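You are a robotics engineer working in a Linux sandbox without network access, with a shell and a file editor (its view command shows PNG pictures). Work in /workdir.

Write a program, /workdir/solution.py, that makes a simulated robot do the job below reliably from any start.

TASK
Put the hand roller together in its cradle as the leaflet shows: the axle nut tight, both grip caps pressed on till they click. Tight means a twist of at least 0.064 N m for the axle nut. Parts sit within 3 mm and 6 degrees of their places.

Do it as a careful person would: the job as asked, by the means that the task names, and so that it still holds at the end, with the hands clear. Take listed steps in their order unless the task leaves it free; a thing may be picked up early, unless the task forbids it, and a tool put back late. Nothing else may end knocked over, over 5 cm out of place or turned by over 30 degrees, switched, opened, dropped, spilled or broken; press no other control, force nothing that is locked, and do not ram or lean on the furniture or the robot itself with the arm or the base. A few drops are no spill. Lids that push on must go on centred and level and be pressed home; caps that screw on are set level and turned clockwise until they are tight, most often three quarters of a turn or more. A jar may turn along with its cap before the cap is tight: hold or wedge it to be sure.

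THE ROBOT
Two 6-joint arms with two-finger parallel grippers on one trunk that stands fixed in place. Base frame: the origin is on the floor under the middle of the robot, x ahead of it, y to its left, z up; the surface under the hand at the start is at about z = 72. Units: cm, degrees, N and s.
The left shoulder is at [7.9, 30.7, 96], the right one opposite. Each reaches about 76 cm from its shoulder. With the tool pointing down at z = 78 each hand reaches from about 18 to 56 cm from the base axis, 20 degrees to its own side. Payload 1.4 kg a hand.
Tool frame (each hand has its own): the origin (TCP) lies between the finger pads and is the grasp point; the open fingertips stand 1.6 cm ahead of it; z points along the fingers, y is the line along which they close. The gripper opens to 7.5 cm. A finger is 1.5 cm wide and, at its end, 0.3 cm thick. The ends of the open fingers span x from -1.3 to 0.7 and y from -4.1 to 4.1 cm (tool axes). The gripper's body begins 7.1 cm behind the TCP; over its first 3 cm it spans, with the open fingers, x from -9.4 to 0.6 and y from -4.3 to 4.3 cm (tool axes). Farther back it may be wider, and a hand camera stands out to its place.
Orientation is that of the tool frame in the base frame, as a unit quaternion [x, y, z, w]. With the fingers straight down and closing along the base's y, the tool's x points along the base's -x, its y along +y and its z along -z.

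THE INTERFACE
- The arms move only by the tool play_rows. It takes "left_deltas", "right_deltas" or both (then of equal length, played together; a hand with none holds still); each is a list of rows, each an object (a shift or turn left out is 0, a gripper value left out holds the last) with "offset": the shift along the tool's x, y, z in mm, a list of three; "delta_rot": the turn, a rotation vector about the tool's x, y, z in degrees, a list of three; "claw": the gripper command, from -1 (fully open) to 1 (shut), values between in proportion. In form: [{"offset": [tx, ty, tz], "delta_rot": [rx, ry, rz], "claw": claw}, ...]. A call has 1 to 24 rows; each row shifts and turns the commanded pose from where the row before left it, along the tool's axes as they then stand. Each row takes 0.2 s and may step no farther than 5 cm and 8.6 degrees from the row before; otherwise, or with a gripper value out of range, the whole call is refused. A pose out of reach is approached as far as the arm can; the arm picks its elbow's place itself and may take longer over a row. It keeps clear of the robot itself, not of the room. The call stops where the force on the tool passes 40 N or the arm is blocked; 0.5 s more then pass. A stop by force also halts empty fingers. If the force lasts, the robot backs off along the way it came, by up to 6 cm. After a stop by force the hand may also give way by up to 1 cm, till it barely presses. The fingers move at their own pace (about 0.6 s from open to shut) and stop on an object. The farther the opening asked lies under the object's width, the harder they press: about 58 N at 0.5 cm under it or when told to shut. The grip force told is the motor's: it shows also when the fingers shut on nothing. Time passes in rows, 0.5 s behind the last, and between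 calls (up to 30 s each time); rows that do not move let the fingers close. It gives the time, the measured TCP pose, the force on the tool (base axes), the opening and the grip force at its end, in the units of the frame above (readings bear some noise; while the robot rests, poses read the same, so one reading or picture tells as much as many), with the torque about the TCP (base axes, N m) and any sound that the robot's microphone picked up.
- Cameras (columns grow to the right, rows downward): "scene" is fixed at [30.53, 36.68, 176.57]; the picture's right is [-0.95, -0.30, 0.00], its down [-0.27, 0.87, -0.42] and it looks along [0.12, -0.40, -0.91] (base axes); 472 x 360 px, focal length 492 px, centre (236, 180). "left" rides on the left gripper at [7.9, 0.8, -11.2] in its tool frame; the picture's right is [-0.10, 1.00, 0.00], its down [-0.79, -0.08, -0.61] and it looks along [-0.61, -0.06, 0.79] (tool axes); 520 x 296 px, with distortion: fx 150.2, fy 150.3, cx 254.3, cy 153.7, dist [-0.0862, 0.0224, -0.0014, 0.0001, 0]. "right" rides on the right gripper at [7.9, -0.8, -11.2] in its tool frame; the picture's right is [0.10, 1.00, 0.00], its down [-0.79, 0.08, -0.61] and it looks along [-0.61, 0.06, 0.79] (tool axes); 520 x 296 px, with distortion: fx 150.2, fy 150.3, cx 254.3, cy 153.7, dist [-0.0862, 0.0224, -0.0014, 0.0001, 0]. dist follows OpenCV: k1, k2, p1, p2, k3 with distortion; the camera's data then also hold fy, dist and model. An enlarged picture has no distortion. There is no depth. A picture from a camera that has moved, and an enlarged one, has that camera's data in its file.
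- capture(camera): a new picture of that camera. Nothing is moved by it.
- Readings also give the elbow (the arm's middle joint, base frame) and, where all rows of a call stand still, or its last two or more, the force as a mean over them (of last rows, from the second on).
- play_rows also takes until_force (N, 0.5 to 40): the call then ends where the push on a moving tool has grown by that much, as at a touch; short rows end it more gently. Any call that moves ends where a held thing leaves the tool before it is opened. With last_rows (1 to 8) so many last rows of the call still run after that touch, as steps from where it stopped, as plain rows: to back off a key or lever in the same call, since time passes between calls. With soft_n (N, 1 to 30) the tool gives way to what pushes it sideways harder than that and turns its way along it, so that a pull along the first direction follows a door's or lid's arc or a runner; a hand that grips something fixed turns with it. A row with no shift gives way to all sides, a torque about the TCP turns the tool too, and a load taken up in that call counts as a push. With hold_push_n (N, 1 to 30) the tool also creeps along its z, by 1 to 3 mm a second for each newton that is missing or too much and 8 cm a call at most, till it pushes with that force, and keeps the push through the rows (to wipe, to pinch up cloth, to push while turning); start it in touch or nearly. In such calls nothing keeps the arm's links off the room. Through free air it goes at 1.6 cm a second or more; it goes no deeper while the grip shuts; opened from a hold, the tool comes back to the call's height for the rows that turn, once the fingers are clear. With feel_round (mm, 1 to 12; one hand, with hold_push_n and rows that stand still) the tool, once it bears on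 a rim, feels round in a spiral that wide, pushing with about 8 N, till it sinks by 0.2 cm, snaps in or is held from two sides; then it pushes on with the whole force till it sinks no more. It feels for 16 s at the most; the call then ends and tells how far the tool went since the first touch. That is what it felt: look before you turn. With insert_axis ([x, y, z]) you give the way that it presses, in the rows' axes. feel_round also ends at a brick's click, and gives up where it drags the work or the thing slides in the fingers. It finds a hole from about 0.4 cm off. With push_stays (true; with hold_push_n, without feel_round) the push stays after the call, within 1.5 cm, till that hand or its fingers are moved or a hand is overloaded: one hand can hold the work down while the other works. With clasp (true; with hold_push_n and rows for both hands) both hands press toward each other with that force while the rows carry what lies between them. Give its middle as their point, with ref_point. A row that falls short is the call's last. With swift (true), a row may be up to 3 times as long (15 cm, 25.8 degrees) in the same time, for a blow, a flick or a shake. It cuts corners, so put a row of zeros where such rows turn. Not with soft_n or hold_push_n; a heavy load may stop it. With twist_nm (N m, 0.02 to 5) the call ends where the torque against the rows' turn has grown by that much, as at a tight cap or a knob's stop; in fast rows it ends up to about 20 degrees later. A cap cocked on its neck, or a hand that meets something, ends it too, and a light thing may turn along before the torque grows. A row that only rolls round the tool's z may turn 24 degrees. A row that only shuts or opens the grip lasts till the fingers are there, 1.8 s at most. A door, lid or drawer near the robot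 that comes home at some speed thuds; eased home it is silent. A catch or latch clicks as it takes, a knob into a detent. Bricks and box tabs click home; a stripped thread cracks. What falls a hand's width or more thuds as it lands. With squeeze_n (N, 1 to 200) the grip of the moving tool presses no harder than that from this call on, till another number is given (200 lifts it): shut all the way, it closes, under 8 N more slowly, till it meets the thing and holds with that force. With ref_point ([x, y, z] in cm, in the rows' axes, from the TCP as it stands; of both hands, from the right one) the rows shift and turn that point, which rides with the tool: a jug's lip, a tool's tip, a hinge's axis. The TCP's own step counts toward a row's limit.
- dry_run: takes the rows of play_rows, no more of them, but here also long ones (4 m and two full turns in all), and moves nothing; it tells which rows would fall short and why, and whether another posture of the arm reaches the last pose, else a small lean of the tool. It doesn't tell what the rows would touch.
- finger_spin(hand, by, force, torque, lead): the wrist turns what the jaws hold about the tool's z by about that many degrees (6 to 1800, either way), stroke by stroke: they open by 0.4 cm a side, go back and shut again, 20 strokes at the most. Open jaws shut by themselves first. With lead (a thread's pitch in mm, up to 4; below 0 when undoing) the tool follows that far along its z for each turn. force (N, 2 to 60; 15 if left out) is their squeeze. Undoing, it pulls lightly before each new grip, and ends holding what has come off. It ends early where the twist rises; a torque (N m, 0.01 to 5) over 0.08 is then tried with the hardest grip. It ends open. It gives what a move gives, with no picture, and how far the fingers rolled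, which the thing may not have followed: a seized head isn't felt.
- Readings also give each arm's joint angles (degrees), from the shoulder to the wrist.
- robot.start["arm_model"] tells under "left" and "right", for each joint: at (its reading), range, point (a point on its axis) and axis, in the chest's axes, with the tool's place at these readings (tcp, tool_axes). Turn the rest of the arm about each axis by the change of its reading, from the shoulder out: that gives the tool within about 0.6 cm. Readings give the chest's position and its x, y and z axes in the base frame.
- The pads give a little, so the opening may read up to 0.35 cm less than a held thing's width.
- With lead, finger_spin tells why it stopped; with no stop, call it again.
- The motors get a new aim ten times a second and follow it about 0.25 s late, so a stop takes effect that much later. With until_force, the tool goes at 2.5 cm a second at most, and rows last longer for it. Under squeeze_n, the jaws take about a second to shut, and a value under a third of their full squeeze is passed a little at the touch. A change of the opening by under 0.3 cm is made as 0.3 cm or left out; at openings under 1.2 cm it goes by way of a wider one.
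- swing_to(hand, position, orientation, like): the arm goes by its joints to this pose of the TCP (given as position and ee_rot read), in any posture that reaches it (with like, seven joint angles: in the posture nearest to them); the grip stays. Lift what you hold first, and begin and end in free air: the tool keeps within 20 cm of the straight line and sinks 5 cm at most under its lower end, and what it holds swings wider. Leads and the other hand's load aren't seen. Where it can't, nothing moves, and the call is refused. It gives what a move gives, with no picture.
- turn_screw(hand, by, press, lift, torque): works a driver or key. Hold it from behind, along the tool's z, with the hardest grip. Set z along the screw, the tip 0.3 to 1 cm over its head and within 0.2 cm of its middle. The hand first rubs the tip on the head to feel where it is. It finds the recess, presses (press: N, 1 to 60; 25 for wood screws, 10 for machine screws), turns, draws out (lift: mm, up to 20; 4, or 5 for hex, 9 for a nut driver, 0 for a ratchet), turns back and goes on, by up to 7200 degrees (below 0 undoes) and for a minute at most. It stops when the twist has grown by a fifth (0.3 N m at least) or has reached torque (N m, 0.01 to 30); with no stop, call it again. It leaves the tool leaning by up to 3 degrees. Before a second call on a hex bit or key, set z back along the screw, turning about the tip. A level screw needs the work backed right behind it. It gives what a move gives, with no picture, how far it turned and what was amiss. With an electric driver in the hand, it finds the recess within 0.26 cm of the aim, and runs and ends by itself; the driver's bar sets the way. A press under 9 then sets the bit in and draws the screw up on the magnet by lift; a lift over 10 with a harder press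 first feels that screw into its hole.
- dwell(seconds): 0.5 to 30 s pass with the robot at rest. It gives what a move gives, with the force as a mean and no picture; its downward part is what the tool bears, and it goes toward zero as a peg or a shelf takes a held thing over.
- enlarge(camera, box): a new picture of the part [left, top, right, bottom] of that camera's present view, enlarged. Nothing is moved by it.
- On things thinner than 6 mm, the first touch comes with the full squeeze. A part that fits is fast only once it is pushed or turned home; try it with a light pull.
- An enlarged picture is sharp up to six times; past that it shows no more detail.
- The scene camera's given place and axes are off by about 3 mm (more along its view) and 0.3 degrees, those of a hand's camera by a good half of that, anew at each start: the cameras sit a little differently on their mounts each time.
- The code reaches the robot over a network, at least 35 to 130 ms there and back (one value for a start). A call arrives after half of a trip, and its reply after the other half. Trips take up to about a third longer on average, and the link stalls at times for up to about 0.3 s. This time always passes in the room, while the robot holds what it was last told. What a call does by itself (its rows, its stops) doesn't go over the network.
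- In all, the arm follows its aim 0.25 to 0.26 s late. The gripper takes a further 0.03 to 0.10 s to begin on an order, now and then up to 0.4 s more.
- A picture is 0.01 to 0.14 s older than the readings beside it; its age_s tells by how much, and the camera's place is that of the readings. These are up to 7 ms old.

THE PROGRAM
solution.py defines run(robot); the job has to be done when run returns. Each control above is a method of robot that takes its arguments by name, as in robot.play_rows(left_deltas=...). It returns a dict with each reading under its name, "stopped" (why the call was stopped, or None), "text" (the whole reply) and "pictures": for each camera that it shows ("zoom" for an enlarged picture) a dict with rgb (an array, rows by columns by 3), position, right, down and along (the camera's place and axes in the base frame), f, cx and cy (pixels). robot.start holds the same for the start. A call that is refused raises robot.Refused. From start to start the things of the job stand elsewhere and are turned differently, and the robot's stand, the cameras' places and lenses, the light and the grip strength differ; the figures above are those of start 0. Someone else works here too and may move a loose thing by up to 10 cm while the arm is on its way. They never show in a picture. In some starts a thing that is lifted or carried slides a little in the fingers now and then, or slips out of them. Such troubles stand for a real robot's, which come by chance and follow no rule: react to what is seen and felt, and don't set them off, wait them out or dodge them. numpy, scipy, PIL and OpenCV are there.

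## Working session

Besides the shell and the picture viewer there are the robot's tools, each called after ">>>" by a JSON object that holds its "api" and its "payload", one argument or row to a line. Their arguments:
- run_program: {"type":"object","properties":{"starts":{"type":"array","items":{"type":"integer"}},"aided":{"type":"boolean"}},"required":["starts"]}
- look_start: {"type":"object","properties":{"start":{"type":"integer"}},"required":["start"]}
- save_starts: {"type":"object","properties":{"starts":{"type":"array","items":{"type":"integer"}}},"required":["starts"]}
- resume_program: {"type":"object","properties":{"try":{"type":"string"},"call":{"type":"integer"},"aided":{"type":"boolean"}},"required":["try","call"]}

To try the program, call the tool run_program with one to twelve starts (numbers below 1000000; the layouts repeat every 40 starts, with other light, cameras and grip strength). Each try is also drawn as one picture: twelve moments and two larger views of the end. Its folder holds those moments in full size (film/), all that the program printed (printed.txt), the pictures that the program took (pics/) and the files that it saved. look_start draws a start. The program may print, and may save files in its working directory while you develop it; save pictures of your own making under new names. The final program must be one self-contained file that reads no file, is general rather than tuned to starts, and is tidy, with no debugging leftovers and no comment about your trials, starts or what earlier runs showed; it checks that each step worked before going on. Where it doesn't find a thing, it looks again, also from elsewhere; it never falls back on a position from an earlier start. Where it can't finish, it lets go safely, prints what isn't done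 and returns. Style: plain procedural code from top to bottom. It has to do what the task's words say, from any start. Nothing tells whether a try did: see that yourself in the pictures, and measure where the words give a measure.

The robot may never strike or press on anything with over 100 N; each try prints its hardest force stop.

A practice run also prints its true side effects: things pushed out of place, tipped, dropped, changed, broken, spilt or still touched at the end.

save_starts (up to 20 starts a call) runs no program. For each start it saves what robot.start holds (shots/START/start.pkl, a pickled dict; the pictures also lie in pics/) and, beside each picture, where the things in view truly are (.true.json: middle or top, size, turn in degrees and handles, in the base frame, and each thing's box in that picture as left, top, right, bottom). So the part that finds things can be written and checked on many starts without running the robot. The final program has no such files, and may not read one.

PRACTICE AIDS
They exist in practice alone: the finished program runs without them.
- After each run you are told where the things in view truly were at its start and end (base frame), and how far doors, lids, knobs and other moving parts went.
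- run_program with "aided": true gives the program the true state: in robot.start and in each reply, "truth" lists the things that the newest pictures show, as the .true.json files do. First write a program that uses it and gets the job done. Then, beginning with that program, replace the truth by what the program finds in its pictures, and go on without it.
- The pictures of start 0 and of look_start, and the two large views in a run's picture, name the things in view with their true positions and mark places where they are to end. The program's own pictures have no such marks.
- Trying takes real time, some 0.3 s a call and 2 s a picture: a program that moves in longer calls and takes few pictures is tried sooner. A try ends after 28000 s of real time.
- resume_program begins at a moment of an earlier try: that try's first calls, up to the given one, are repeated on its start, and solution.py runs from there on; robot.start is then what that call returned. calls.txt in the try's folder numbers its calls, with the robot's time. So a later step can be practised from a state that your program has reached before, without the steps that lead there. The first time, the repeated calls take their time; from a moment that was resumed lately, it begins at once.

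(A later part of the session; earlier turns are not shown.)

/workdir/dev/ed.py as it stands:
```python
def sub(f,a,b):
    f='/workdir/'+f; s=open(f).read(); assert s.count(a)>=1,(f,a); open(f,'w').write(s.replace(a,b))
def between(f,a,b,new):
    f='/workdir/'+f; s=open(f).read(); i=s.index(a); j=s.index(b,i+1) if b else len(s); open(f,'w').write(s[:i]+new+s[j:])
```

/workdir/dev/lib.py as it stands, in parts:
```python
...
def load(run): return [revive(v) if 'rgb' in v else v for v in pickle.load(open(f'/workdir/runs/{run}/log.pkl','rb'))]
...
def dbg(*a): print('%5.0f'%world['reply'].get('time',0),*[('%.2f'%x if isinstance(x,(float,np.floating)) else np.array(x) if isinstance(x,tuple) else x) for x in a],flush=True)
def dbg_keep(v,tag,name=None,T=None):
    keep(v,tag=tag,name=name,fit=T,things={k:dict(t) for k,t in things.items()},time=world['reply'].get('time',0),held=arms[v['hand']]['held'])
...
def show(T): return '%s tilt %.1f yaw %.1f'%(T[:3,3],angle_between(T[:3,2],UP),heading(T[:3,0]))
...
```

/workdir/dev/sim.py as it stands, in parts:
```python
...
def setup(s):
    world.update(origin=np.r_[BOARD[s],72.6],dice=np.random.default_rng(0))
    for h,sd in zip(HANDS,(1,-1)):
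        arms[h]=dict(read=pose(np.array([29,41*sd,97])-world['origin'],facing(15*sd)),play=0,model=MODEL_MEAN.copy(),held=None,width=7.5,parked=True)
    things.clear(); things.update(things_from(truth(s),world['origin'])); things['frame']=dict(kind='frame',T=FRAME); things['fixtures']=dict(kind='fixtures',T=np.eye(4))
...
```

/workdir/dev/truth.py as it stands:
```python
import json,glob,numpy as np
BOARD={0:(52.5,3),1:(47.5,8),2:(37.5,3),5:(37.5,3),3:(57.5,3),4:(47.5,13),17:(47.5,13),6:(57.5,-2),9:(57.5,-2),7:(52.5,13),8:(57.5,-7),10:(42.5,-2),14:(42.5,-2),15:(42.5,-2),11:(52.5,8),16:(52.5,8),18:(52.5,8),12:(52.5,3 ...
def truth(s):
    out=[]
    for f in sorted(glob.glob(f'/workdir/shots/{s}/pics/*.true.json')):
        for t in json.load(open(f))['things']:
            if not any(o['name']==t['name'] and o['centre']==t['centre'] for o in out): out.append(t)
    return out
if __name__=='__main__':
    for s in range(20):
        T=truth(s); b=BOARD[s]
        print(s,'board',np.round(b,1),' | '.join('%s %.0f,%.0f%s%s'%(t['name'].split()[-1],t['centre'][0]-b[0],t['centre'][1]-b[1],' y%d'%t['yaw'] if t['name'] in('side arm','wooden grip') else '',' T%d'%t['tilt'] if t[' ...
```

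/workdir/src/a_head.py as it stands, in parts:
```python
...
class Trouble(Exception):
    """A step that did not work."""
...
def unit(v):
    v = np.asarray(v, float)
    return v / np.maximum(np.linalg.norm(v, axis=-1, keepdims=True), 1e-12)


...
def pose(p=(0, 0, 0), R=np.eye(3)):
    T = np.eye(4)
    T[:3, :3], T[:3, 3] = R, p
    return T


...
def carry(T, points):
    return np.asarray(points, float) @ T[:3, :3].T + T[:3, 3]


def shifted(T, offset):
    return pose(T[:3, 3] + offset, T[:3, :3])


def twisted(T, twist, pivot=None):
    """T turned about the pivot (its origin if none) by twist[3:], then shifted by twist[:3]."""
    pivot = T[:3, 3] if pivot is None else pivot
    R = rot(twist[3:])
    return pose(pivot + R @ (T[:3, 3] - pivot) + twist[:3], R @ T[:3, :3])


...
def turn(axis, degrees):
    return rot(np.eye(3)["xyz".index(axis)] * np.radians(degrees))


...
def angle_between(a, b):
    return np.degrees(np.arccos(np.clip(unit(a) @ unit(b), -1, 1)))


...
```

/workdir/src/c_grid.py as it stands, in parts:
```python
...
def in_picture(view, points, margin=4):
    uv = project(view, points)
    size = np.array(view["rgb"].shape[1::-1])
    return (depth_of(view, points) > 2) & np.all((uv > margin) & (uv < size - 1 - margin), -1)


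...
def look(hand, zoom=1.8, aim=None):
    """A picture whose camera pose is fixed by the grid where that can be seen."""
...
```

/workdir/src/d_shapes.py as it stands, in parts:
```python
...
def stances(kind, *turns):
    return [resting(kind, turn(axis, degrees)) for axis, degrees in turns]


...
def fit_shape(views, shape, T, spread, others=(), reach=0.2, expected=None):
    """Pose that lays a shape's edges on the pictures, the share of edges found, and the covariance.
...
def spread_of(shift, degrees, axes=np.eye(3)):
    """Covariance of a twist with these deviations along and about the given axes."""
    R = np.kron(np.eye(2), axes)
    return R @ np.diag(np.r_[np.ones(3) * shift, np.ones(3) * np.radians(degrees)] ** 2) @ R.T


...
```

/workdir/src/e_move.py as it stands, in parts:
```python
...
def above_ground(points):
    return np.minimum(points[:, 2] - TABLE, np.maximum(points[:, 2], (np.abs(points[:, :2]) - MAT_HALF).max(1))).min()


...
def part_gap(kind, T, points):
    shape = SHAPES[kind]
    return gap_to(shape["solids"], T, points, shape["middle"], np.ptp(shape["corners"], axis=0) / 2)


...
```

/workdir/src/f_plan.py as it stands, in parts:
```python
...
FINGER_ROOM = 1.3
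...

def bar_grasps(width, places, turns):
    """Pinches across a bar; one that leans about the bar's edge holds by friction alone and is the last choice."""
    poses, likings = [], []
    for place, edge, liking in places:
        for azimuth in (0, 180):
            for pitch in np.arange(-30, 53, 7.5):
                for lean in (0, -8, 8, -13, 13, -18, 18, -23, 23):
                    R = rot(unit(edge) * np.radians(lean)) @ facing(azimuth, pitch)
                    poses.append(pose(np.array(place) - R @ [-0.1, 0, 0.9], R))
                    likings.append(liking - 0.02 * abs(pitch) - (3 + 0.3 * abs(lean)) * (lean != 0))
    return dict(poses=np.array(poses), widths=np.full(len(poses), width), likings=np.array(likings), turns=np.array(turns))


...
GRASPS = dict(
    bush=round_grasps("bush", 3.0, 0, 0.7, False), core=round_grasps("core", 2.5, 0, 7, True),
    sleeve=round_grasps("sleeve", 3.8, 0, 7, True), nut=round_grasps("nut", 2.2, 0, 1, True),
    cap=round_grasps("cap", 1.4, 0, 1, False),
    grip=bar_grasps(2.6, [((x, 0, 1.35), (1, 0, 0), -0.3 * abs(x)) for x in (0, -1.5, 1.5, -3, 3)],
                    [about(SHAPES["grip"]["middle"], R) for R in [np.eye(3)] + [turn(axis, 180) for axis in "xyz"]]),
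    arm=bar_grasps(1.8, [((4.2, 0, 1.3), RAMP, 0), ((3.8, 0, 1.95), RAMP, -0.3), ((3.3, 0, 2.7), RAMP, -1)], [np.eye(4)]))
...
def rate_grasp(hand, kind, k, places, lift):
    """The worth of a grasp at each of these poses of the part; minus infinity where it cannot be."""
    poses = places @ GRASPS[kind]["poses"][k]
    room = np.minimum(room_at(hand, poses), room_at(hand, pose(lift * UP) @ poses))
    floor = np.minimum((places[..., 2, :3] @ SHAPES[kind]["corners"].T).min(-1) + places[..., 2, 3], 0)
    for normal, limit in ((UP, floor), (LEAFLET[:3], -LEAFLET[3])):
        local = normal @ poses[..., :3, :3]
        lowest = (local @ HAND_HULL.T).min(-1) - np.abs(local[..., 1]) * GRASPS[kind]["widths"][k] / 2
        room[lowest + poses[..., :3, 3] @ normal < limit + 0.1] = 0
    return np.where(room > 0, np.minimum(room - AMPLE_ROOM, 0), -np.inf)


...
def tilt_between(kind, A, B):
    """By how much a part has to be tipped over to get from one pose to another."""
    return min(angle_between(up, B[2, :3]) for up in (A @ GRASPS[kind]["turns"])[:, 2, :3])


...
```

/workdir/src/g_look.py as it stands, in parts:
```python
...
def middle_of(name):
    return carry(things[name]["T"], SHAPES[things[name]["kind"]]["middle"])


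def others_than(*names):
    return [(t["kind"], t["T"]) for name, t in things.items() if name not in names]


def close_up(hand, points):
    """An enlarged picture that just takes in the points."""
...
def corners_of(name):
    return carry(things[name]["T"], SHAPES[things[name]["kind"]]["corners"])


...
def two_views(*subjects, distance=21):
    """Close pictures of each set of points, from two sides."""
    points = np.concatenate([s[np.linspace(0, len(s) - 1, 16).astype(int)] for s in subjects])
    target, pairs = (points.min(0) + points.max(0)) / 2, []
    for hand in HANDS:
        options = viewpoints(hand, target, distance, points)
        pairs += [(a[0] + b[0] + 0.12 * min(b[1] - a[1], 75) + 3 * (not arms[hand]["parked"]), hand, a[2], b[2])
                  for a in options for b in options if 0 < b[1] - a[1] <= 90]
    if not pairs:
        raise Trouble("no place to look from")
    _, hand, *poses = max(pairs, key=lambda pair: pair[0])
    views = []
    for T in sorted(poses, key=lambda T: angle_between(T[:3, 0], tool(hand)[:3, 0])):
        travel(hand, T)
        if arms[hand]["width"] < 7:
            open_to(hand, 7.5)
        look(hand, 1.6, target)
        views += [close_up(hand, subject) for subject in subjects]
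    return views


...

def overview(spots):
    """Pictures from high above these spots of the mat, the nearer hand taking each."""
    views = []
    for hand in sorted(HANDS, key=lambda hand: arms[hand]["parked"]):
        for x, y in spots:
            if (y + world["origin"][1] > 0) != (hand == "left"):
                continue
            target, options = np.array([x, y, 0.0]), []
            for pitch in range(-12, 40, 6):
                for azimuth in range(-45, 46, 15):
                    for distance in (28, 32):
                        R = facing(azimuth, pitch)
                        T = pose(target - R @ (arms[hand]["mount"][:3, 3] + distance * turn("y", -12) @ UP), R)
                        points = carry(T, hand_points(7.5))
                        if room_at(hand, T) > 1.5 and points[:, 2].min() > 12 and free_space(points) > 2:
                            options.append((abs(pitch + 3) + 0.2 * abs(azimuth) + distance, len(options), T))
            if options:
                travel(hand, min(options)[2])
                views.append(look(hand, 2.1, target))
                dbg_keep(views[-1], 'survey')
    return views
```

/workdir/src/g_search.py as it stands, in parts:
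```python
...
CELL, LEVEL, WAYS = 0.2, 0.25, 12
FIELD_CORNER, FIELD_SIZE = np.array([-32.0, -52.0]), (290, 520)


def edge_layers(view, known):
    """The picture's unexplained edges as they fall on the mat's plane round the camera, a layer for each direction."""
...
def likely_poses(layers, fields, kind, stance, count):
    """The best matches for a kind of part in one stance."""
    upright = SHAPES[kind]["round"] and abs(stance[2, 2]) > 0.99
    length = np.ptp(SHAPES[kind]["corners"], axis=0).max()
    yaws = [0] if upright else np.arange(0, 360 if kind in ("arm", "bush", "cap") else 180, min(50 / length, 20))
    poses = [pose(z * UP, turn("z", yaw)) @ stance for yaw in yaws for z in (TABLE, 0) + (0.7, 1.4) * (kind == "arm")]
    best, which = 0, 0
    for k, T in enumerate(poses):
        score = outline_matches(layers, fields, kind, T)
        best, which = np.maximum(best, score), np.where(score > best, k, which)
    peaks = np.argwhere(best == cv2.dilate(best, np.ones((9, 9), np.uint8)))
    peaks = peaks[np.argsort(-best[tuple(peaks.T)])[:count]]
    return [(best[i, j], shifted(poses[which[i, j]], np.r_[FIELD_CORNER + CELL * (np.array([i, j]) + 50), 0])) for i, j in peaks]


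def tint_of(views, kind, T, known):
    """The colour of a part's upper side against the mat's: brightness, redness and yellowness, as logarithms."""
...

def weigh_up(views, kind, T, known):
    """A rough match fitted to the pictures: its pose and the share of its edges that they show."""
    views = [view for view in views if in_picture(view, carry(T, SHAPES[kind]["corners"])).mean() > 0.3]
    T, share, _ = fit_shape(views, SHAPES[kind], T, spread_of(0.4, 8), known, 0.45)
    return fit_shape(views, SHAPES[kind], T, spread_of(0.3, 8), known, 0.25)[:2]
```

```bash
cd /workdir; python3 - <<'E'
import sys; sys.path.insert(0,'dev')
from ed import *
sub('src/f_plan.py','def bar_grasps(width, places, turns):','def bar_grasps(width, places, turns, shallower=0.0):')
sub('src/f_plan.py','pose(np.array(place) - R @ [-0.1, 0, 0.9], R)','pose(place + shallower * (lean != 0) * UP - R @ [-0.1, 0, 0.9], R)')
sub('src/f_plan.py','''[turn(axis, 180) for axis in "xyz"]]),''','''[turn(axis, 180) for axis in "xyz"]], 0.6),''')
sub('src/f_plan.py','''np.abs(local[..., 1]) * GRASPS[kind]["widths"][k] / 2''','''np.abs(local[..., 1]) * (GRASPS[kind]["widths"][k] + FINGER_ROOM) / 2''')
sub('src/f_plan.py','limit + 0.1]','limit + 0.14]')
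between('src/g_search.py','def weigh_up',None,'''def support_gap(kind, T, known):
    """How far a part would hang in the air, or below zero, lie inside the mat or something else."""
    points = carry(T, np.r_[SHAPES[kind]["corners"], SHAPES[kind]["skin"]])
    return min([above_ground(points)] + [part_gap(other, place, points) for other, place in known])


def weigh_up(views, kind, T, known):
    """A rough pose fitted to the pictures, and before it, how well edges, colour and support bear it out."""
    views = [view for view in views if in_picture(view, carry(T, SHAPES[kind]["corners"])).mean() > 0.3]
    for reach in (0.45, 0.25):
        T, share, _ = fit_shape(views, SHAPES[kind], T, spread_of(0.35, 8), known, reach)
    usual, play = TINTS[kind]
    strange = np.maximum(np.abs(tint_of(views, kind, T, known) - usual) / play - 1, 0).sum()
    return share - 0.3 * strange - 0.6 * max(abs(support_gap(kind, T, known)) - 0.12, 0), T


def best_of(matches):
    return max(matches, key=lambda match: match[0])


def polish(views, kind, match, known, rounds):
    """Tries poses close to a match for as long as it is not convincing."""
    for _ in range(rounds):
        if match[0] > 0.85:
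            break
        sway = np.radians(12 if SHAPES[kind]["round"] else 5)
        T = twisted(match[1], world["dice"].normal(0, [0.15] * 3 + [sway] * 3), carry(match[1], SHAPES[kind]["middle"]))
        match = best_of([match, weigh_up(views, kind, T, known)])
    return match


def search(views, names):
    """Finds these parts anew in the pictures; those that are not seen are forgotten."""
    for name in names:
        things.pop(name, None)
    views = [view for view in views if view["fixed"]]
    layers, fields = [edge_layers(view, others_than()) for view in views], {}
    for name in sorted(names, key=lambda name: list(TINTS).index(STEPS[name]["kind"])) if views else []:
        kind, known, match = STEPS[name]["kind"], others_than(), (-1.0, None)
        for stance in sorted(STANCES[kind], key=lambda T: tilt_between(kind, T, STEPS[name]["seat"]) > 45):
            if match[0] < 0.75:
                guesses = likely_poses(layers, fields, kind, stance, 6 if SHAPES[kind]["round"] else 3)
                found = best_of([weigh_up(views, kind, T, known) for T in guesses])
                match = best_of([match, polish(views, kind, found, known, 8 * (0.35 < found[0] < 0.75))])
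        dbg('search', name, match[0], show(match[1]))
        if match[0] > 0.55:
            things[name] = dict(kind=kind, T=match[1])
    if all(name in things and name in names for name in BUSHES) and things[BUSHES[0]]["T"][2, 2] < things[BUSHES[1]]["T"][2, 2]:
        things[BUSHES[0]], things[BUSHES[1]] = things[BUSHES[1]], things[BUSHES[0]]


def levelled(kind, T):
    """A pose made exact where the part plainly rests on the mat or the table in one of its stances."""
    for stance in STANCES[kind]:
        for turned in GRASPS[kind]["turns"]:
            up = (T @ turned)[:3, :3] @ stance[2, :3]
            if angle_between(up, UP) < (5 if SHAPES[kind]["round"] else 1.5):
                flat = twisted(T, np.r_[0, 0, 0, np.cross(up, UP)], carry(T, SHAPES[kind]["middle"]))
                gap = above_ground(carry(flat, SHAPES[kind]["corners"]))
                return shifted(flat, -gap * UP) if abs(gap) < 0.15 else T
    return T


def look_closely(name):
    """Takes a loose part's exact pose from two sides; where it is not there, gives the wide pictures taken."""
    kind, known, middle = things[name]["kind"], others_than(name), middle_of(name)
    views = two_views(middle + (corners_of(name) - middle) + 0.7 * unit(corners_of(name) - middle))
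    guesses, ground = [things[name]["T"]], middle * [1, 1, 0] - above_ground(middle[None] * [1, 1, 0]) * UP
    for stance in STANCES[kind] if kind in ("bush", "nut", "cap") else []:
        guesses += [pose(ground, turn("z", yaw)) @ stance for yaw in range(0, 360 if abs(stance[2, 2]) < 0.9 else 1, 30)]
    close = [view for view in views if "fixed" not in view]
    worth, T = polish(close, kind, best_of([weigh_up(close, kind, T, known) for T in guesses]), known, 16)
    dbg('closely', name, worth, show(T), '->', show(levelled(kind, T)))
    for view in close: dbg_keep(view, 'closely', name, T)
    if worth < 0.5:
        return [view for view in views if "fixed" in view]
    things[name]["T"] = levelled(kind, T)
    return None


def locate(name):
    """Finds a loose part: where it was, else near there, else anywhere, with views from ever new places."""
    for shift in (0, 4, -4):
        for _ in range(2):
            if name in things:
                views = look_closely(name)
                if views is None:
                    return
                search(views, [name])
        if name not in things or not shift:
            search(overview(shift), [other for other in STEPS if other not in world["fitted"]])
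    if name not in things or look_closely(name) is not None:
        raise Trouble("the %s is nowhere to be seen" % name)
''')
sub('src/g_search.py','''    return [(best[i, j], shifted(poses[which[i, j]], np.r_[FIELD_CORNER + CELL * (np.array([i, j]) + 50), 0])) for i, j in peaks]''','''    return [shifted(poses[which[tuple(peak)]], np.r_[FIELD_CORNER + CELL * (peak + 50), 0]) for peak in peaks]''')
sub('src/g_search.py','''FIELD_CORNER, FIELD_SIZE = np.array([-32.0, -52.0]), (290, 520)
''','''FIELD_CORNER, FIELD_SIZE = np.array([-33.0, -55.0]), (305, 550)
BUSHES = ("lower bush", "upper bush")
TINTS = dict(sleeve=((-1.1, 1.05, -0.1), (0.45, 0.3, 0.15)), core=((-0.2, 0.25, 0.05), (0.5, 0.35, 0.2)),
             grip=((-0.45, 0.8, 0.28), (0.4, 0.17, 0.14)), arm=((-0.1, 0.42, 0.03), (0.8, 0.17, 0.17)),
             bush=((0.35, 0.4, 0.0), (0.4, 0.15, 0.14)), nut=((-0.35, 0.62, 0.65), (0.55, 0.25, 0.27)),
             cap=((-0.85, 0.38, 0.0), (0.45, 0.2, 0.15)))
''')
sub('src/g_look.py','''        look(hand, 1.6, target)
        views += [close_up(hand, subject) for subject in subjects]
''','''        views += [look(hand, 1.6, target)] + [close_up(hand, subject) for subject in subjects]
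''')
sub('src/g_look.py','''    """Close pictures of each set of points, from two sides."""''','''    """A wide picture and a close one of each set of points, from each of two sides."""''')
sub('src/g_look.py','''def overview(spots):
    """Pictures from high above these spots of the mat, the nearer hand taking each."""
    views = []
''','''def overview(shift):
    """Pictures from high above spots all over the mat, shifted along it, the nearer hand taking each."""
    views = []
    spots = [(x, y + shift) for k, y in enumerate(range(35, -36, -14)) for x in ((3, -14), (-14, 3))[k % 2]]
''')
E
cd dev; cat > t_det.py <<'E'
from sim import *
def survey(s):
    L=load('018_start%d'%s); return [v for v in L if v['tag']=='survey' and v['fixed'] and not (s==8 and v['hand']=='right')]
if __name__=='__main__':
  world['reply']={}
  for s in map(int,sys.argv[1:]):
    V=survey(s); setup(s); tr={k:(t['kind'],carry(t['T'],SHAPES[t['kind']]['middle'])) for k,t in things.items()}
    t=time.time(); print('start',s,len(V))
    search(V,list(STEPS))
    print({n:'%.2f'%min([np.linalg.norm(middle_of(n)-p) for kk,p in tr.values() if kk==things[n]['kind']]+[99]) if n in things else None for n in STEPS},'%.0fs'%(time.time()-t))
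    pickle.dump(things,open('/workdir/dev/found%d.pkl'%s,'wb'))
E
export OMP_NUM_THREADS=1; python3 t_det.py 2 4 6 8 10 > /tmp/o1 2>&1 & python3 t_det.py 11 13 14 17 9 > /tmp/o2 2>&1; wait; cat /tmp/o1 /tmp/o2 | sed 's/  */ /g; s/\[ /[/g; s/ \]/]/g; s/0 search//'
```

```text
start 2 12
  sleeve 0.97 [-11.43 12.19 0.] tilt 0.1 yaw 3.5
  core 0.85 [-9.93 -1.99 0.] tilt 0.3 yaw 4.8
  grip 0.97 [-1.82 5.88 -0.01] tilt 0.1 yaw 143.4
  arm 0.89 [-4.4 29.75 0.07] tilt 1.1 yaw 35.1
  lower bush 0.91 [3.48 23.99 1.51] tilt 178.5 yaw -0.9
  upper bush 0.92 [3.47 23.99 1.6] tilt 174.7 yaw -0.0
  nut 0.95 [-16.19 -15.43 -0.01] tilt 3.0 yaw 3.5
  near cap 0.97 [-1.62 -22.23 0.01] tilt 0.7 yaw -6.8
  far cap 0.92 [0.07 -14.64 0.03] tilt 0.9 yaw 0.5
{'lower bush': '0.16', 'core': '0.03', 'sleeve': '0.02', 'upper bush': '0.06', 'grip': '0.03', 'arm': '0.05', 'nut': '0.03', 'near cap': '0.03', 'far cap': '0.05'} 17s
start 4 12
  sleeve 0.97 [-2.04 15.78 0.] tilt 0.2 yaw -1.5
  core 0.88 [1.77 32.11 -0.01] tilt 0.1 yaw -0.6
  grip 1.00 [1.67 -30.44 -0.] tilt 0.5 yaw 147.9
  arm 0.90 [-14.07 -2.35 1.15] tilt 6.1 yaw 39.0
  lower bush 0.83 [3.39 11.38 -0.01] tilt 0.4 yaw 0.6
  upper bush 0.90 [3.48 23.99 1.49] tilt 179.0 yaw 0.5
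  nut 0.90 [1.86 5.46 -0.04] tilt 3.0 yaw -6.4
  near cap 0.94 [1.26 -9.92 0.02] tilt 1.4 yaw 2.8
  far cap 0.93 [-13.42 -22.53 0.03] tilt 1.9 yaw 0.0
{'lower bush': '0.04', 'core': '0.03', 'sleeve': '0.03', 'upper bush': '0.04', 'grip': '0.04', 'arm': '0.04', 'nut': '0.05', 'near cap': '0.04', 'far cap': '0.04'} 19s
start 6 12
  sleeve 0.98 [-11.63 27.6 0.01] tilt 0.1 yaw -0.8
  core 0.91 [-13.79 18.31 0.] tilt 0.4 yaw 0.1
  grip 0.77 [-17.25 -14.57 -0.18] tilt 5.5 yaw 99.3
  arm 0.89 [-3.91 -4.58 1.46] tilt 6.9 yaw 134.6
  lower bush 0.77 [-5.22 31.59 0.01] tilt 0.6 yaw 1.8
  upper bush 0.92 [3.49 23.99 1.49] tilt 179.2 yaw 0.8
  nut 0.95 [-5.93 -12.24 -0.03] tilt 2.1 yaw 1.8
  near cap 0.98 [2.07 4.48 0.] tilt 0.6 yaw 13.1
  far cap 0.96 [-9.05 -18.42 0.02] tilt 1.7 yaw 14.7
{'lower bush': '0.07', 'core': '0.01', 'sleeve': '0.03', 'upper bush': '0.04', 'grip': '0.18', 'arm': '0.02', 'nut': '0.04', 'near cap': '99.00', 'far cap': '99.00'} 13s
start 8 6
  sleeve 1.00 [-1.62 18.27 -0.01] tilt 0.1 yaw -1.7
  core 0.85 [-2.34 34.2 0.] tilt 0.1 yaw 0.1
  grip 0.18 [-1.76 40.96 1.58] tilt 99.0 yaw -0.6
  arm 0.87 [-14.97 -1.64 1.41] tilt 5.2 yaw 13.4
  lower bush 0.91 [2.09 -14.66 -0.01] tilt 0.8 yaw -1.0
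  upper bush 0.93 [3.5 23.99 1.49] tilt 178.2 yaw -1.3
  nut 0.88 [-16.96 15.17 -0.17] tilt 20.0 yaw 5.4
  near cap -0.07 [-1.86 38.91 0.44] tilt 79.7 yaw 179.5
  far cap -0.07 [-1.86 38.91 0.44] tilt 79.7 yaw 179.5
{'lower bush': '0.07', 'core': '0.04', 'sleeve': '0.03', 'upper bush': '38.62', 'grip': None, 'arm': '0.10', 'nut': '0.04', 'near cap': None, 'far cap': None} 14s
start 10 12
  sleeve 0.99 [-7.01 -5.33 -0.01] tilt 0.2 yaw 8.1
  core 0.93 [-16.4 18.67 0.01] tilt 0.3 yaw -1.6
  grip 0.93 [-0.51 -5.12 -0.01] tilt 0.5 yaw 72.5
  arm 0.88 [-4.43 3.17 -0.01] tilt 0.2 yaw 100.0
  lower bush 0.88 [-15.62 -10.73 -0.01] tilt 0.4 yaw -0.5
  upper bush 0.90 [3.48 23.99 1.49] tilt 178.8 yaw -2.1
  nut 0.94 [-7.24 -33.19 -0.03] tilt 6.0 yaw -0.8
  near cap 0.95 [-12.82 -6.82 0.02] tilt 2.1 yaw -8.9
  far cap 0.89 [-12.54 -24.21 0.] tilt 0.7 yaw -0.1
{'lower bush': '0.05', 'core': '0.03', 'sleeve': '0.03', 'upper bush': '0.04', 'grip': '0.02', 'arm': '0.08', 'nut': '0.06', 'near cap': '0.05', 'far cap': '0.03'} 14s
start 11 12
  sleeve 0.98 [-7.93 30.92 -0.] tilt 0.4 yaw 9.1
  core 0.86 [-13.87 6.45 0.01] tilt 0.4 yaw -4.4
  grip 0.98 [-11.14 -28.21 0.] tilt 0.3 yaw 171.4
  arm 0.82 [-18.6 -13. 0.26] tilt 88.5 yaw 88.5
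  lower bush 0.79 [-3.21 7.88 -0.01] tilt 0.4 yaw -0.4
  upper bush 0.86 [3.48 23.99 1.5] tilt 178.9 yaw 1.9
  nut 0.94 [1.91 -29.37 -0.06] tilt 3.9 yaw -0.6
  near cap 0.97 [4.19 -34.21 0.01] tilt 0.3 yaw 5.0
  far cap 0.95 [-0.62 -20.63 0.01] tilt 1.1 yaw -0.6
{'lower bush': '0.04', 'core': '0.04', 'sleeve': '0.02', 'upper bush': '0.05', 'grip': '0.04', 'arm': '0.07', 'nut': '0.07', 'near cap': '99.00', 'far cap': '99.00'} 21s
start 13 7
  sleeve 0.98 [1.56 32.67 0.01] tilt 0.2 yaw 1.1
  core 0.94 [0.09 11.62 -0.01] tilt 0.3 yaw 0.3
  grip -0.76 [-8.95 -3.62 0.94] tilt 90.9 yaw 81.1
  arm 0.92 [-9.73 -15.73 0.84] tilt 0.1 yaw 79.9
  lower bush 0.79 [-16.83 -6.7 -0.13] tilt 17.4 yaw -0.5
  upper bush 0.89 [3.48 23.99 1.5] tilt 178.0 yaw -0.5
  nut 0.00 [-17.27 -7.31 0.23] tilt 89.0 yaw 26.1
  near cap 0.96 [-2.87 -22.73 0.01] tilt 2.5 yaw -1.2
  far cap 0.78 [3.92 10.03 -0.44] tilt 1.9 yaw 3.6
{'lower bush': '0.04', 'core': '0.02', 'sleeve': '0.04', 'upper bush': '0.06', 'grip': None, 'arm': '0.06', 'nut': None, 'near cap': '0.05', 'far cap': '0.54'} 15s
start 14 10
  sleeve 0.99 [-8.12 13.29 -0.01] tilt 0.0 yaw 4.0
  core 0.90 [-14.91 -2.65 0.] tilt 0.3 yaw 0.4
  grip 0.95 [-13.84 -14.42 -0.] tilt 0.1 yaw 172.8
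  arm 0.93 [-9.01 7. 0.8] tilt 0.0 yaw -90.0
  lower bush 0.90 [3.48 23.99 1.5] tilt 178.6 yaw 2.8
  upper bush 0.75 [3.08 11.78 -0.01] tilt 0.5 yaw 15.2
  nut 0.77 [0.65 -9.64 0.41] tilt 3.8 yaw -0.3
  near cap 0.89 [-18.65 -24.93 -0.4] tilt 3.3 yaw -0.1
  far cap 0.76 [1.36 -3.52 0.03] tilt 17.7 yaw -14.7
{'lower bush': '0.05', 'core': '0.04', 'sleeve': '0.03', 'upper bush': '0.05', 'grip': '0.04', 'arm': '0.01', 'nut': '0.46', 'near cap': '0.20', 'far cap': '0.13'} 17s
start 17 12
  sleeve 0.98 [-1.22 -10.42 -0.01] tilt 0.2 yaw -2.0
  core 0.87 [-13.11 6.69 0.01] tilt 0.2 yaw -0.4
  grip 1.00 [-3.62 -24.42 -0.02] tilt 0.3 yaw 88.6
  arm 0.96 [-4.41 36.61 -0.01] tilt 0.3 yaw -97.3
  lower bush 0.85 [-16.78 13.47 -0.09] tilt 20.2 yaw 0.1
  upper bush 0.91 [3.48 23.99 1.5] tilt 179.0 yaw 0.2
  nut 0.90 [-15.04 -27.16 -0.02] tilt 3.7 yaw -6.3
  near cap 0.87 [-10.73 -34.61 0.03] tilt 1.9 yaw 0.0
  far cap 0.73 [-17.18 -3.97 -0.39] tilt 23.8 yaw -24.2
{'lower bush': '0.05', 'core': '0.03', 'sleeve': '0.03', 'upper bush': '0.05', 'grip': '0.04', 'arm': '0.03', 'nut': '0.05', 'near cap': '0.03', 'far cap': '0.15'} 23s
start 9 6
  sleeve 0.99 [-12.73 0.9 0.02] tilt 0.2 yaw 0.9
  core 0.92 [-13.63 10.64 -0.] tilt 0.5 yaw 2.3
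Traceback (most recent call last):
 File "/workdir/dev/t_det.py", line 9, in <module>
 search(V,list(STEPS))
 ~~~~~~^^^^^^^^^^^^^^^
 File "/workdir/src/g_search.py", line 135, in search
 dbg('search', name, match[0], show(match[1]))
 ~~~~^^^^^^^^^^
 File "/workdir/dev/lib.py", line 59, in show
 def show(T): return '%s tilt %.1f yaw %.1f'%(T[:3,3],angle_between(T[:3,2],UP),heading(T[:3,0]))
 ~^^^^^^
TypeError: 'NoneType' object is not subscriptable
```

```bash
cd /workdir; wc -l src/*.py dev/*.py; nproc; cat src/a_head.py src/b_arm.py
```

```text
    90 src/a_head.py
   190 src/b_arm.py
   209 src/c_grid.py
   267 src/d_shapes.py
   156 src/e_move.py
   177 src/f_plan.py
   155 src/g_look.py
   183 src/g_search.py
   209 src/h_hands.py
    28 src/i_nut.py
    88 src/k_job.py
    44 dev/base.py
     4 dev/ed.py
   133 dev/grid.py
    53 dev/kin.py
    16 dev/kin0.py
    79 dev/lib.py
    18 dev/main1.py
    17 dev/plot.py
    13 dev/sheet.py
    41 dev/sim.py
     7 dev/t1.py
    14 dev/t2.py
    20 dev/t3.py
    12 dev/t4.py
     6 dev/t5.py
    13 dev/t6.py
     6 dev/t7.py
    12 dev/t_bias.py
    11 dev/t_det.py
    20 dev/t_grid.py
    43 dev/t_model.py
    12 dev/truth.py
    10 dev/view.py
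  2356 total
2
"""Puts the hand roller together in its cradle.

All places are in the mat's frame: origin in the middle of the mat's top, axes
along those of the robot's base, lengths in cm.  Poses are 4 x 4 matrices.
The hand cameras find their own pose from the grid printed on the mat, and
each such fix refines a model of how the arms differ from their readings.
"""
import cv2
import numpy as np
from scipy.ndimage import gaussian_filter1d
from scipy.spatial import ConvexHull

HANDS = ("left", "right")
UP = np.array([0.0, 0.0, 1.0])
MAT_HALF = np.array([16.5, 39.0])
MAT_HEIGHT = 72.6
TABLE = -0.6

world = {}
arms = {}
things = {}


class Trouble(Exception):
    """A step that did not work."""


# ---------------------------------------------------------------- poses

def unit(v):
    v = np.asarray(v, float)
    return v / np.maximum(np.linalg.norm(v, axis=-1, keepdims=True), 1e-12)


def rot(vector):
    return cv2.Rodrigues(np.asarray(vector, float))[0]


def rotvec(R):
    return cv2.Rodrigues(np.array(R[:3, :3], float))[0].ravel()


def pose(p=(0, 0, 0), R=np.eye(3)):
    T = np.eye(4)
    T[:3, :3], T[:3, 3] = R, p
    return T


def inverse(T):
    return np.linalg.inv(T)


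def carry(T, points):
    return np.asarray(points, float) @ T[:3, :3].T + T[:3, 3]


def shifted(T, offset):
    return pose(T[:3, 3] + offset, T[:3, :3])


def twisted(T, twist, pivot=None):
    """T turned about the pivot (its origin if none) by twist[3:], then shifted by twist[:3]."""
    pivot = T[:3, 3] if pivot is None else pivot
    R = rot(twist[3:])
    return pose(pivot + R @ (T[:3, 3] - pivot) + twist[:3], R @ T[:3, :3])


def twist_between(A, B, pivot=None):
    pivot = A[:3, 3] if pivot is None else pivot
    D = B @ inverse(A)
    return np.r_[carry(D, pivot) - pivot, rotvec(D)]


def turn(axis, degrees):
    return rot(np.eye(3)["xyz".index(axis)] * np.radians(degrees))


def facing(azimuth, pitch=0.0, lean=0.0):
    """Tool axes: fingers down, swung towards the azimuth by pitch and sideways by lean."""
    return turn("z", azimuth) @ turn("x", lean) @ turn("y", 180 - pitch)


def angle_between(a, b):
    return np.degrees(np.arccos(np.clip(unit(a) @ unit(b), -1, 1)))


def heading(v):
    return np.degrees(np.arctan2(v[1], v[0]))


# ---------------------------------------------------------------- arm kinematics

UPPER_ARM, FOREARM, WRIST_LINK, SHOULDER_OUT = 26.4, 25.225, 7.4, 2.0
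WRIST_IN_TOOL = np.array([-4.4, 0.0, -16.633])
ELBOW_STRAIGHT = np.radians(13.77)
JOINT_LOW = np.radians([-140, -86, 14, -87, -86, -117])
JOINT_HIGH = np.radians([140, 116, 173, 87, 86, 117])
STIFFNESS = np.array([8000, 8000, 9000, 1500, 1000, 1000])


def arm_base(hand):
    return np.array([6.0, 30.0 if hand == "left" else -30.0, 96.0]) - world["origin"]


def joints_for(hand, T):
    """Joint angles for tool poses of any leading shape, and the reach left to spare."""
    R, z = T[..., :3, :3], T[..., :3, 2]
    wrist = T[..., :3, 3] + R @ WRIST_IN_TOOL - arm_base(hand)
    yaw = np.arctan2(wrist[..., 1], wrist[..., 0])
    out = np.stack([np.cos(yaw), np.sin(yaw), 0 * yaw], -1)
    side = np.arcsin(np.clip(np.sum(z * np.cross(UP, out), -1), -1, 1))
    dip = np.arctan2(np.sum(z * out, -1), z[..., 2]) % (2 * np.pi)
    u = np.sum(wrist * out, -1) - SHOULDER_OUT - WRIST_LINK * np.sin(dip)
    v = wrist[..., 2] - WRIST_LINK * np.cos(dip)
    span = np.hypot(u, v)
    bend = np.arccos(np.clip((span ** 2 - UPPER_ARM ** 2 - FOREARM ** 2) / (2 * UPPER_ARM * FOREARM), -1, 1))
    shoulder = np.arctan2(u, v) - np.arctan2(FOREARM * np.sin(bend), UPPER_ARM + FOREARM * np.cos(bend))
    elbow = bend + ELBOW_STRAIGHT
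    x0 = out * np.cos(dip)[..., None] - UP * np.sin(dip)[..., None]
    roll = np.arctan2(np.sum(R[..., 0] * np.cross(z, x0), -1), np.sum(R[..., 0] * x0, -1))
    return np.stack([yaw, shoulder, elbow, dip - shoulder - elbow, side, roll], -1), UPPER_ARM + FOREARM - span


def chain(hand, q):
    """Tool pose for joint angles, with a point on each joint's axis and that axis."""
    out = np.array([np.cos(q[0]), np.sin(q[0]), 0.0])
    across = np.cross(UP, out)
    dip = q[1] + q[2] + q[3]
    points = [arm_base(hand), arm_base(hand) + SHOULDER_OUT * out]
    for length, angle in ((UPPER_ARM, q[1]), (FOREARM, q[1] + q[2] - ELBOW_STRAIGHT), (WRIST_LINK, dip)):
        points.append(points[-1] + length * (np.sin(angle) * out + np.cos(angle) * UP))
    x0 = out * np.cos(dip) - UP * np.sin(dip)
    z = np.cos(q[4]) * (np.sin(dip) * out + np.cos(dip) * UP) + np.sin(q[4]) * across
    x = np.cos(q[5]) * x0 + np.sin(q[5]) * np.cross(z, x0)
    R = np.c_[x, np.cross(z, x), z]
    axes = np.array([UP, across, across, across, -x0, z])
    return pose(points[-1] - R @ WRIST_IN_TOOL, R), np.array(points + points[-1:]), axes


def room_left(hand, T, offsets=0.0):
    """How far inside the arm's limits readings lie, roughly in cm; below zero is out of reach."""
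    q, spare = joints_for(hand, T)
    return np.minimum(spare, 15 * np.minimum(q - offsets - JOINT_LOW, JOINT_HIGH - q + offsets).min(-1))


# ---------------------------------------------------------------- how the arm differs from its readings
# The model's terms: joint offsets, sag of four joints, play of the first joint,
# a shift of the base, and a rest that fades as the arm moves on.

MODEL_MEAN = np.r_[np.zeros(6), np.radians([0.35, 0.1, 0.8, 2.8]), np.radians(-0.12), np.zeros(9)]
MODEL_SPREAD = np.r_[np.radians([1, 1.5, 1.5, 1.5, 1.5, 4]), np.radians([0.4, 0.5, 0.7, 0.7]), np.radians(0.04),
                     0.5, 0.5, 0.15, 0.06, 0.08, 0.06, np.radians([0.2, 0.15, 0.12])]
JOINTS, BASE, REST = slice(0, 6), slice(11, 14), slice(14, 20)


def model_terms(hand, read):
    T, points, axes = chain(hand, joints_for(hand, read)[0])
    J = np.r_[np.cross(axes, T[:3, 3] - points).T, axes.T]
    weight_at = points[4] + 8 * T[:3, 2]
    load = np.sum(axes * np.cross(weight_at - points, -UP), 1) / 30
    return np.c_[J, J[:, 1:5] * load[1:5], J[:, 0] * arms[hand]["play"], np.eye(6, 3), np.eye(6)]


def true_of(hand, read):
    return twisted(read, model_terms(hand, read) @ arms[hand]["model"])


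def read_of(hand, true):
    read = true
    for _ in range(4):
        read = twisted(read, twist_between(true_of(hand, read), true, read[:3, 3]))
    return read


def room_at(hand, true):
    """The room that the arm has at true poses."""
    model, true = arms[hand]["model"], np.array(true)
    true[..., :3, 3] -= model[BASE]
    return room_left(hand, true, model[JOINTS])


def tool(hand):
    """Where the tool truly is."""
    return true_of(hand, arms[hand]["read"])


def update_model(hand, A, residual, noise):
    arm = arms[hand]
    gain = arm["cov"] @ A.T @ np.linalg.inv(A @ arm["cov"] @ A.T + noise)
    arm["model"] = arm["model"] + gain @ residual
    cov = arm["cov"] - gain @ A @ arm["cov"]
    arm["cov"] = (cov + cov.T) / 2


def fade_rest(hand, moved):
    arm = arms[hand]
    keep = np.ones(len(MODEL_MEAN))
    keep[REST] = np.exp(-moved / 12)
    arm["model"] = arm["model"] * keep
    arm["cov"] = arm["cov"] * np.outer(keep, keep) + np.diag((1 - keep ** 2) * MODEL_SPREAD ** 2)


# ---------------------------------------------------------------- moving

def read_pose(reply, hand):
    x, y, z, w = unit(reply[hand + "_ee_rot"])
    R = rot(unit([x, y, z]) * 2 * np.arctan2(np.linalg.norm([x, y, z]), w))
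    return pose(np.array(reply[hand + "_position"]) - world["origin"], R)


def take_in(reply):
    dbg_reply(reply)
    for hand in HANDS:
        if hand + "_position" in reply:
            arm, read = arms[hand], read_pose(reply, hand)
            step = twist_between(arm["read"], read)
            swing = joints_for(hand, read)[0][0] - joints_for(hand, arm["read"])[0][0]
            arm["play"] = np.clip(arm["play"] + swing / np.radians(0.12), -1, 1)
            fade_rest(hand, np.linalg.norm(step[:3]) + 15 * np.linalg.norm(step[3:]))
            arm.update(read=read, width=reply[hand + "_grip_width"], force=np.array(reply[hand + "_contact_force"]))
    return reply


def camera_pose(picture):
    u, _, vt = np.linalg.svd(np.c_[picture["right"], picture["down"], picture["along"]])
    return pose(np.array(picture["position"]) - world["origin"], u @ vt)


def wake(robot):
    world.update(robot=robot, origin=np.array([0.0, 0.0, MAT_HEIGHT]), dice=np.random.default_rng(0))
    for hand in HANDS:
        read, picture = read_pose(robot.start, hand), robot.start["pictures"][hand]
        arms[hand] = dict(read=read, play=0.0, model=MODEL_MEAN.copy(), cov=np.diag(MODEL_SPREAD ** 2),
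                          mount=inverse(read) @ camera_pose(picture), size=np.array(picture["rgb"].shape[1::-1]),
                          lens=(picture["f"], np.array([picture["cx"], picture["cy"]])), held=None, parked=True,
                          calibrated=False)
    take_in(robot.start)


def play(hand, path, claw=None, start=None, **options):
    """Runs through poses as the arm reads them, one row each, from a start or from its present reading."""
    last = arms[hand]["read"] if start is None else start
    for first in range(0, len(path), 24):
        rows = []
        for T in path[first:first + 24]:
            step, last = inverse(last) @ T, T
            rows.append({"offset": (10 * step[:3, 3]).tolist(), "delta_rot": np.degrees(rotvec(step)).tolist()})
        if claw is not None:
            rows[0]["claw"] = float(claw)
        reply = take_in(world["robot"].play_rows(**{hand + "_deltas": rows}, **options))
        if reply["stopped"]:
            break
    return reply


def line(A, B, step=2.0, degrees=6.0):
    twist = twist_between(A, B)
    n = int(np.ceil(max(np.linalg.norm(twist[:3]) / step, np.degrees(np.linalg.norm(twist[3:])) / degrees, 1)))
    return [twisted(A, twist * k / n) for k in range(1, n + 1)]


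def sweep(hand, A, B):
    """The way from A to B by the joints, in steps that one row may take."""
    qa, qb = joints_for(hand, A)[0], joints_for(hand, B)[0]
    fine = [chain(hand, qa + (qb - qa) * s)[0] for s in np.linspace(0, 1, 9)]
    pace = max(max(np.linalg.norm(t[:3]) / 2.5, np.degrees(np.linalg.norm(t[3:])) / 7)
               for t in map(twist_between, fine, fine[1:]))
    n = int(np.ceil(max(8 * pace, 1)))
    return [chain(hand, qa + (qb - qa) * k / n)[0] for k in range(1, n + 1)]


def straining(hand, read, point, force):
    """The aim at which the soft joints, held at a reading, push with a force at a point of the tool."""
    q = joints_for(hand, read)[0]
    _, points, axes = chain(hand, q)
    return chain(hand, q + np.cross(axes, carry(read, point) - points) @ force / STIFFNESS)[0]


def within_limits(hand, q):
    return chain(hand, np.clip(q, JOINT_LOW + 0.05, JOINT_HIGH - 0.03))[0]
```

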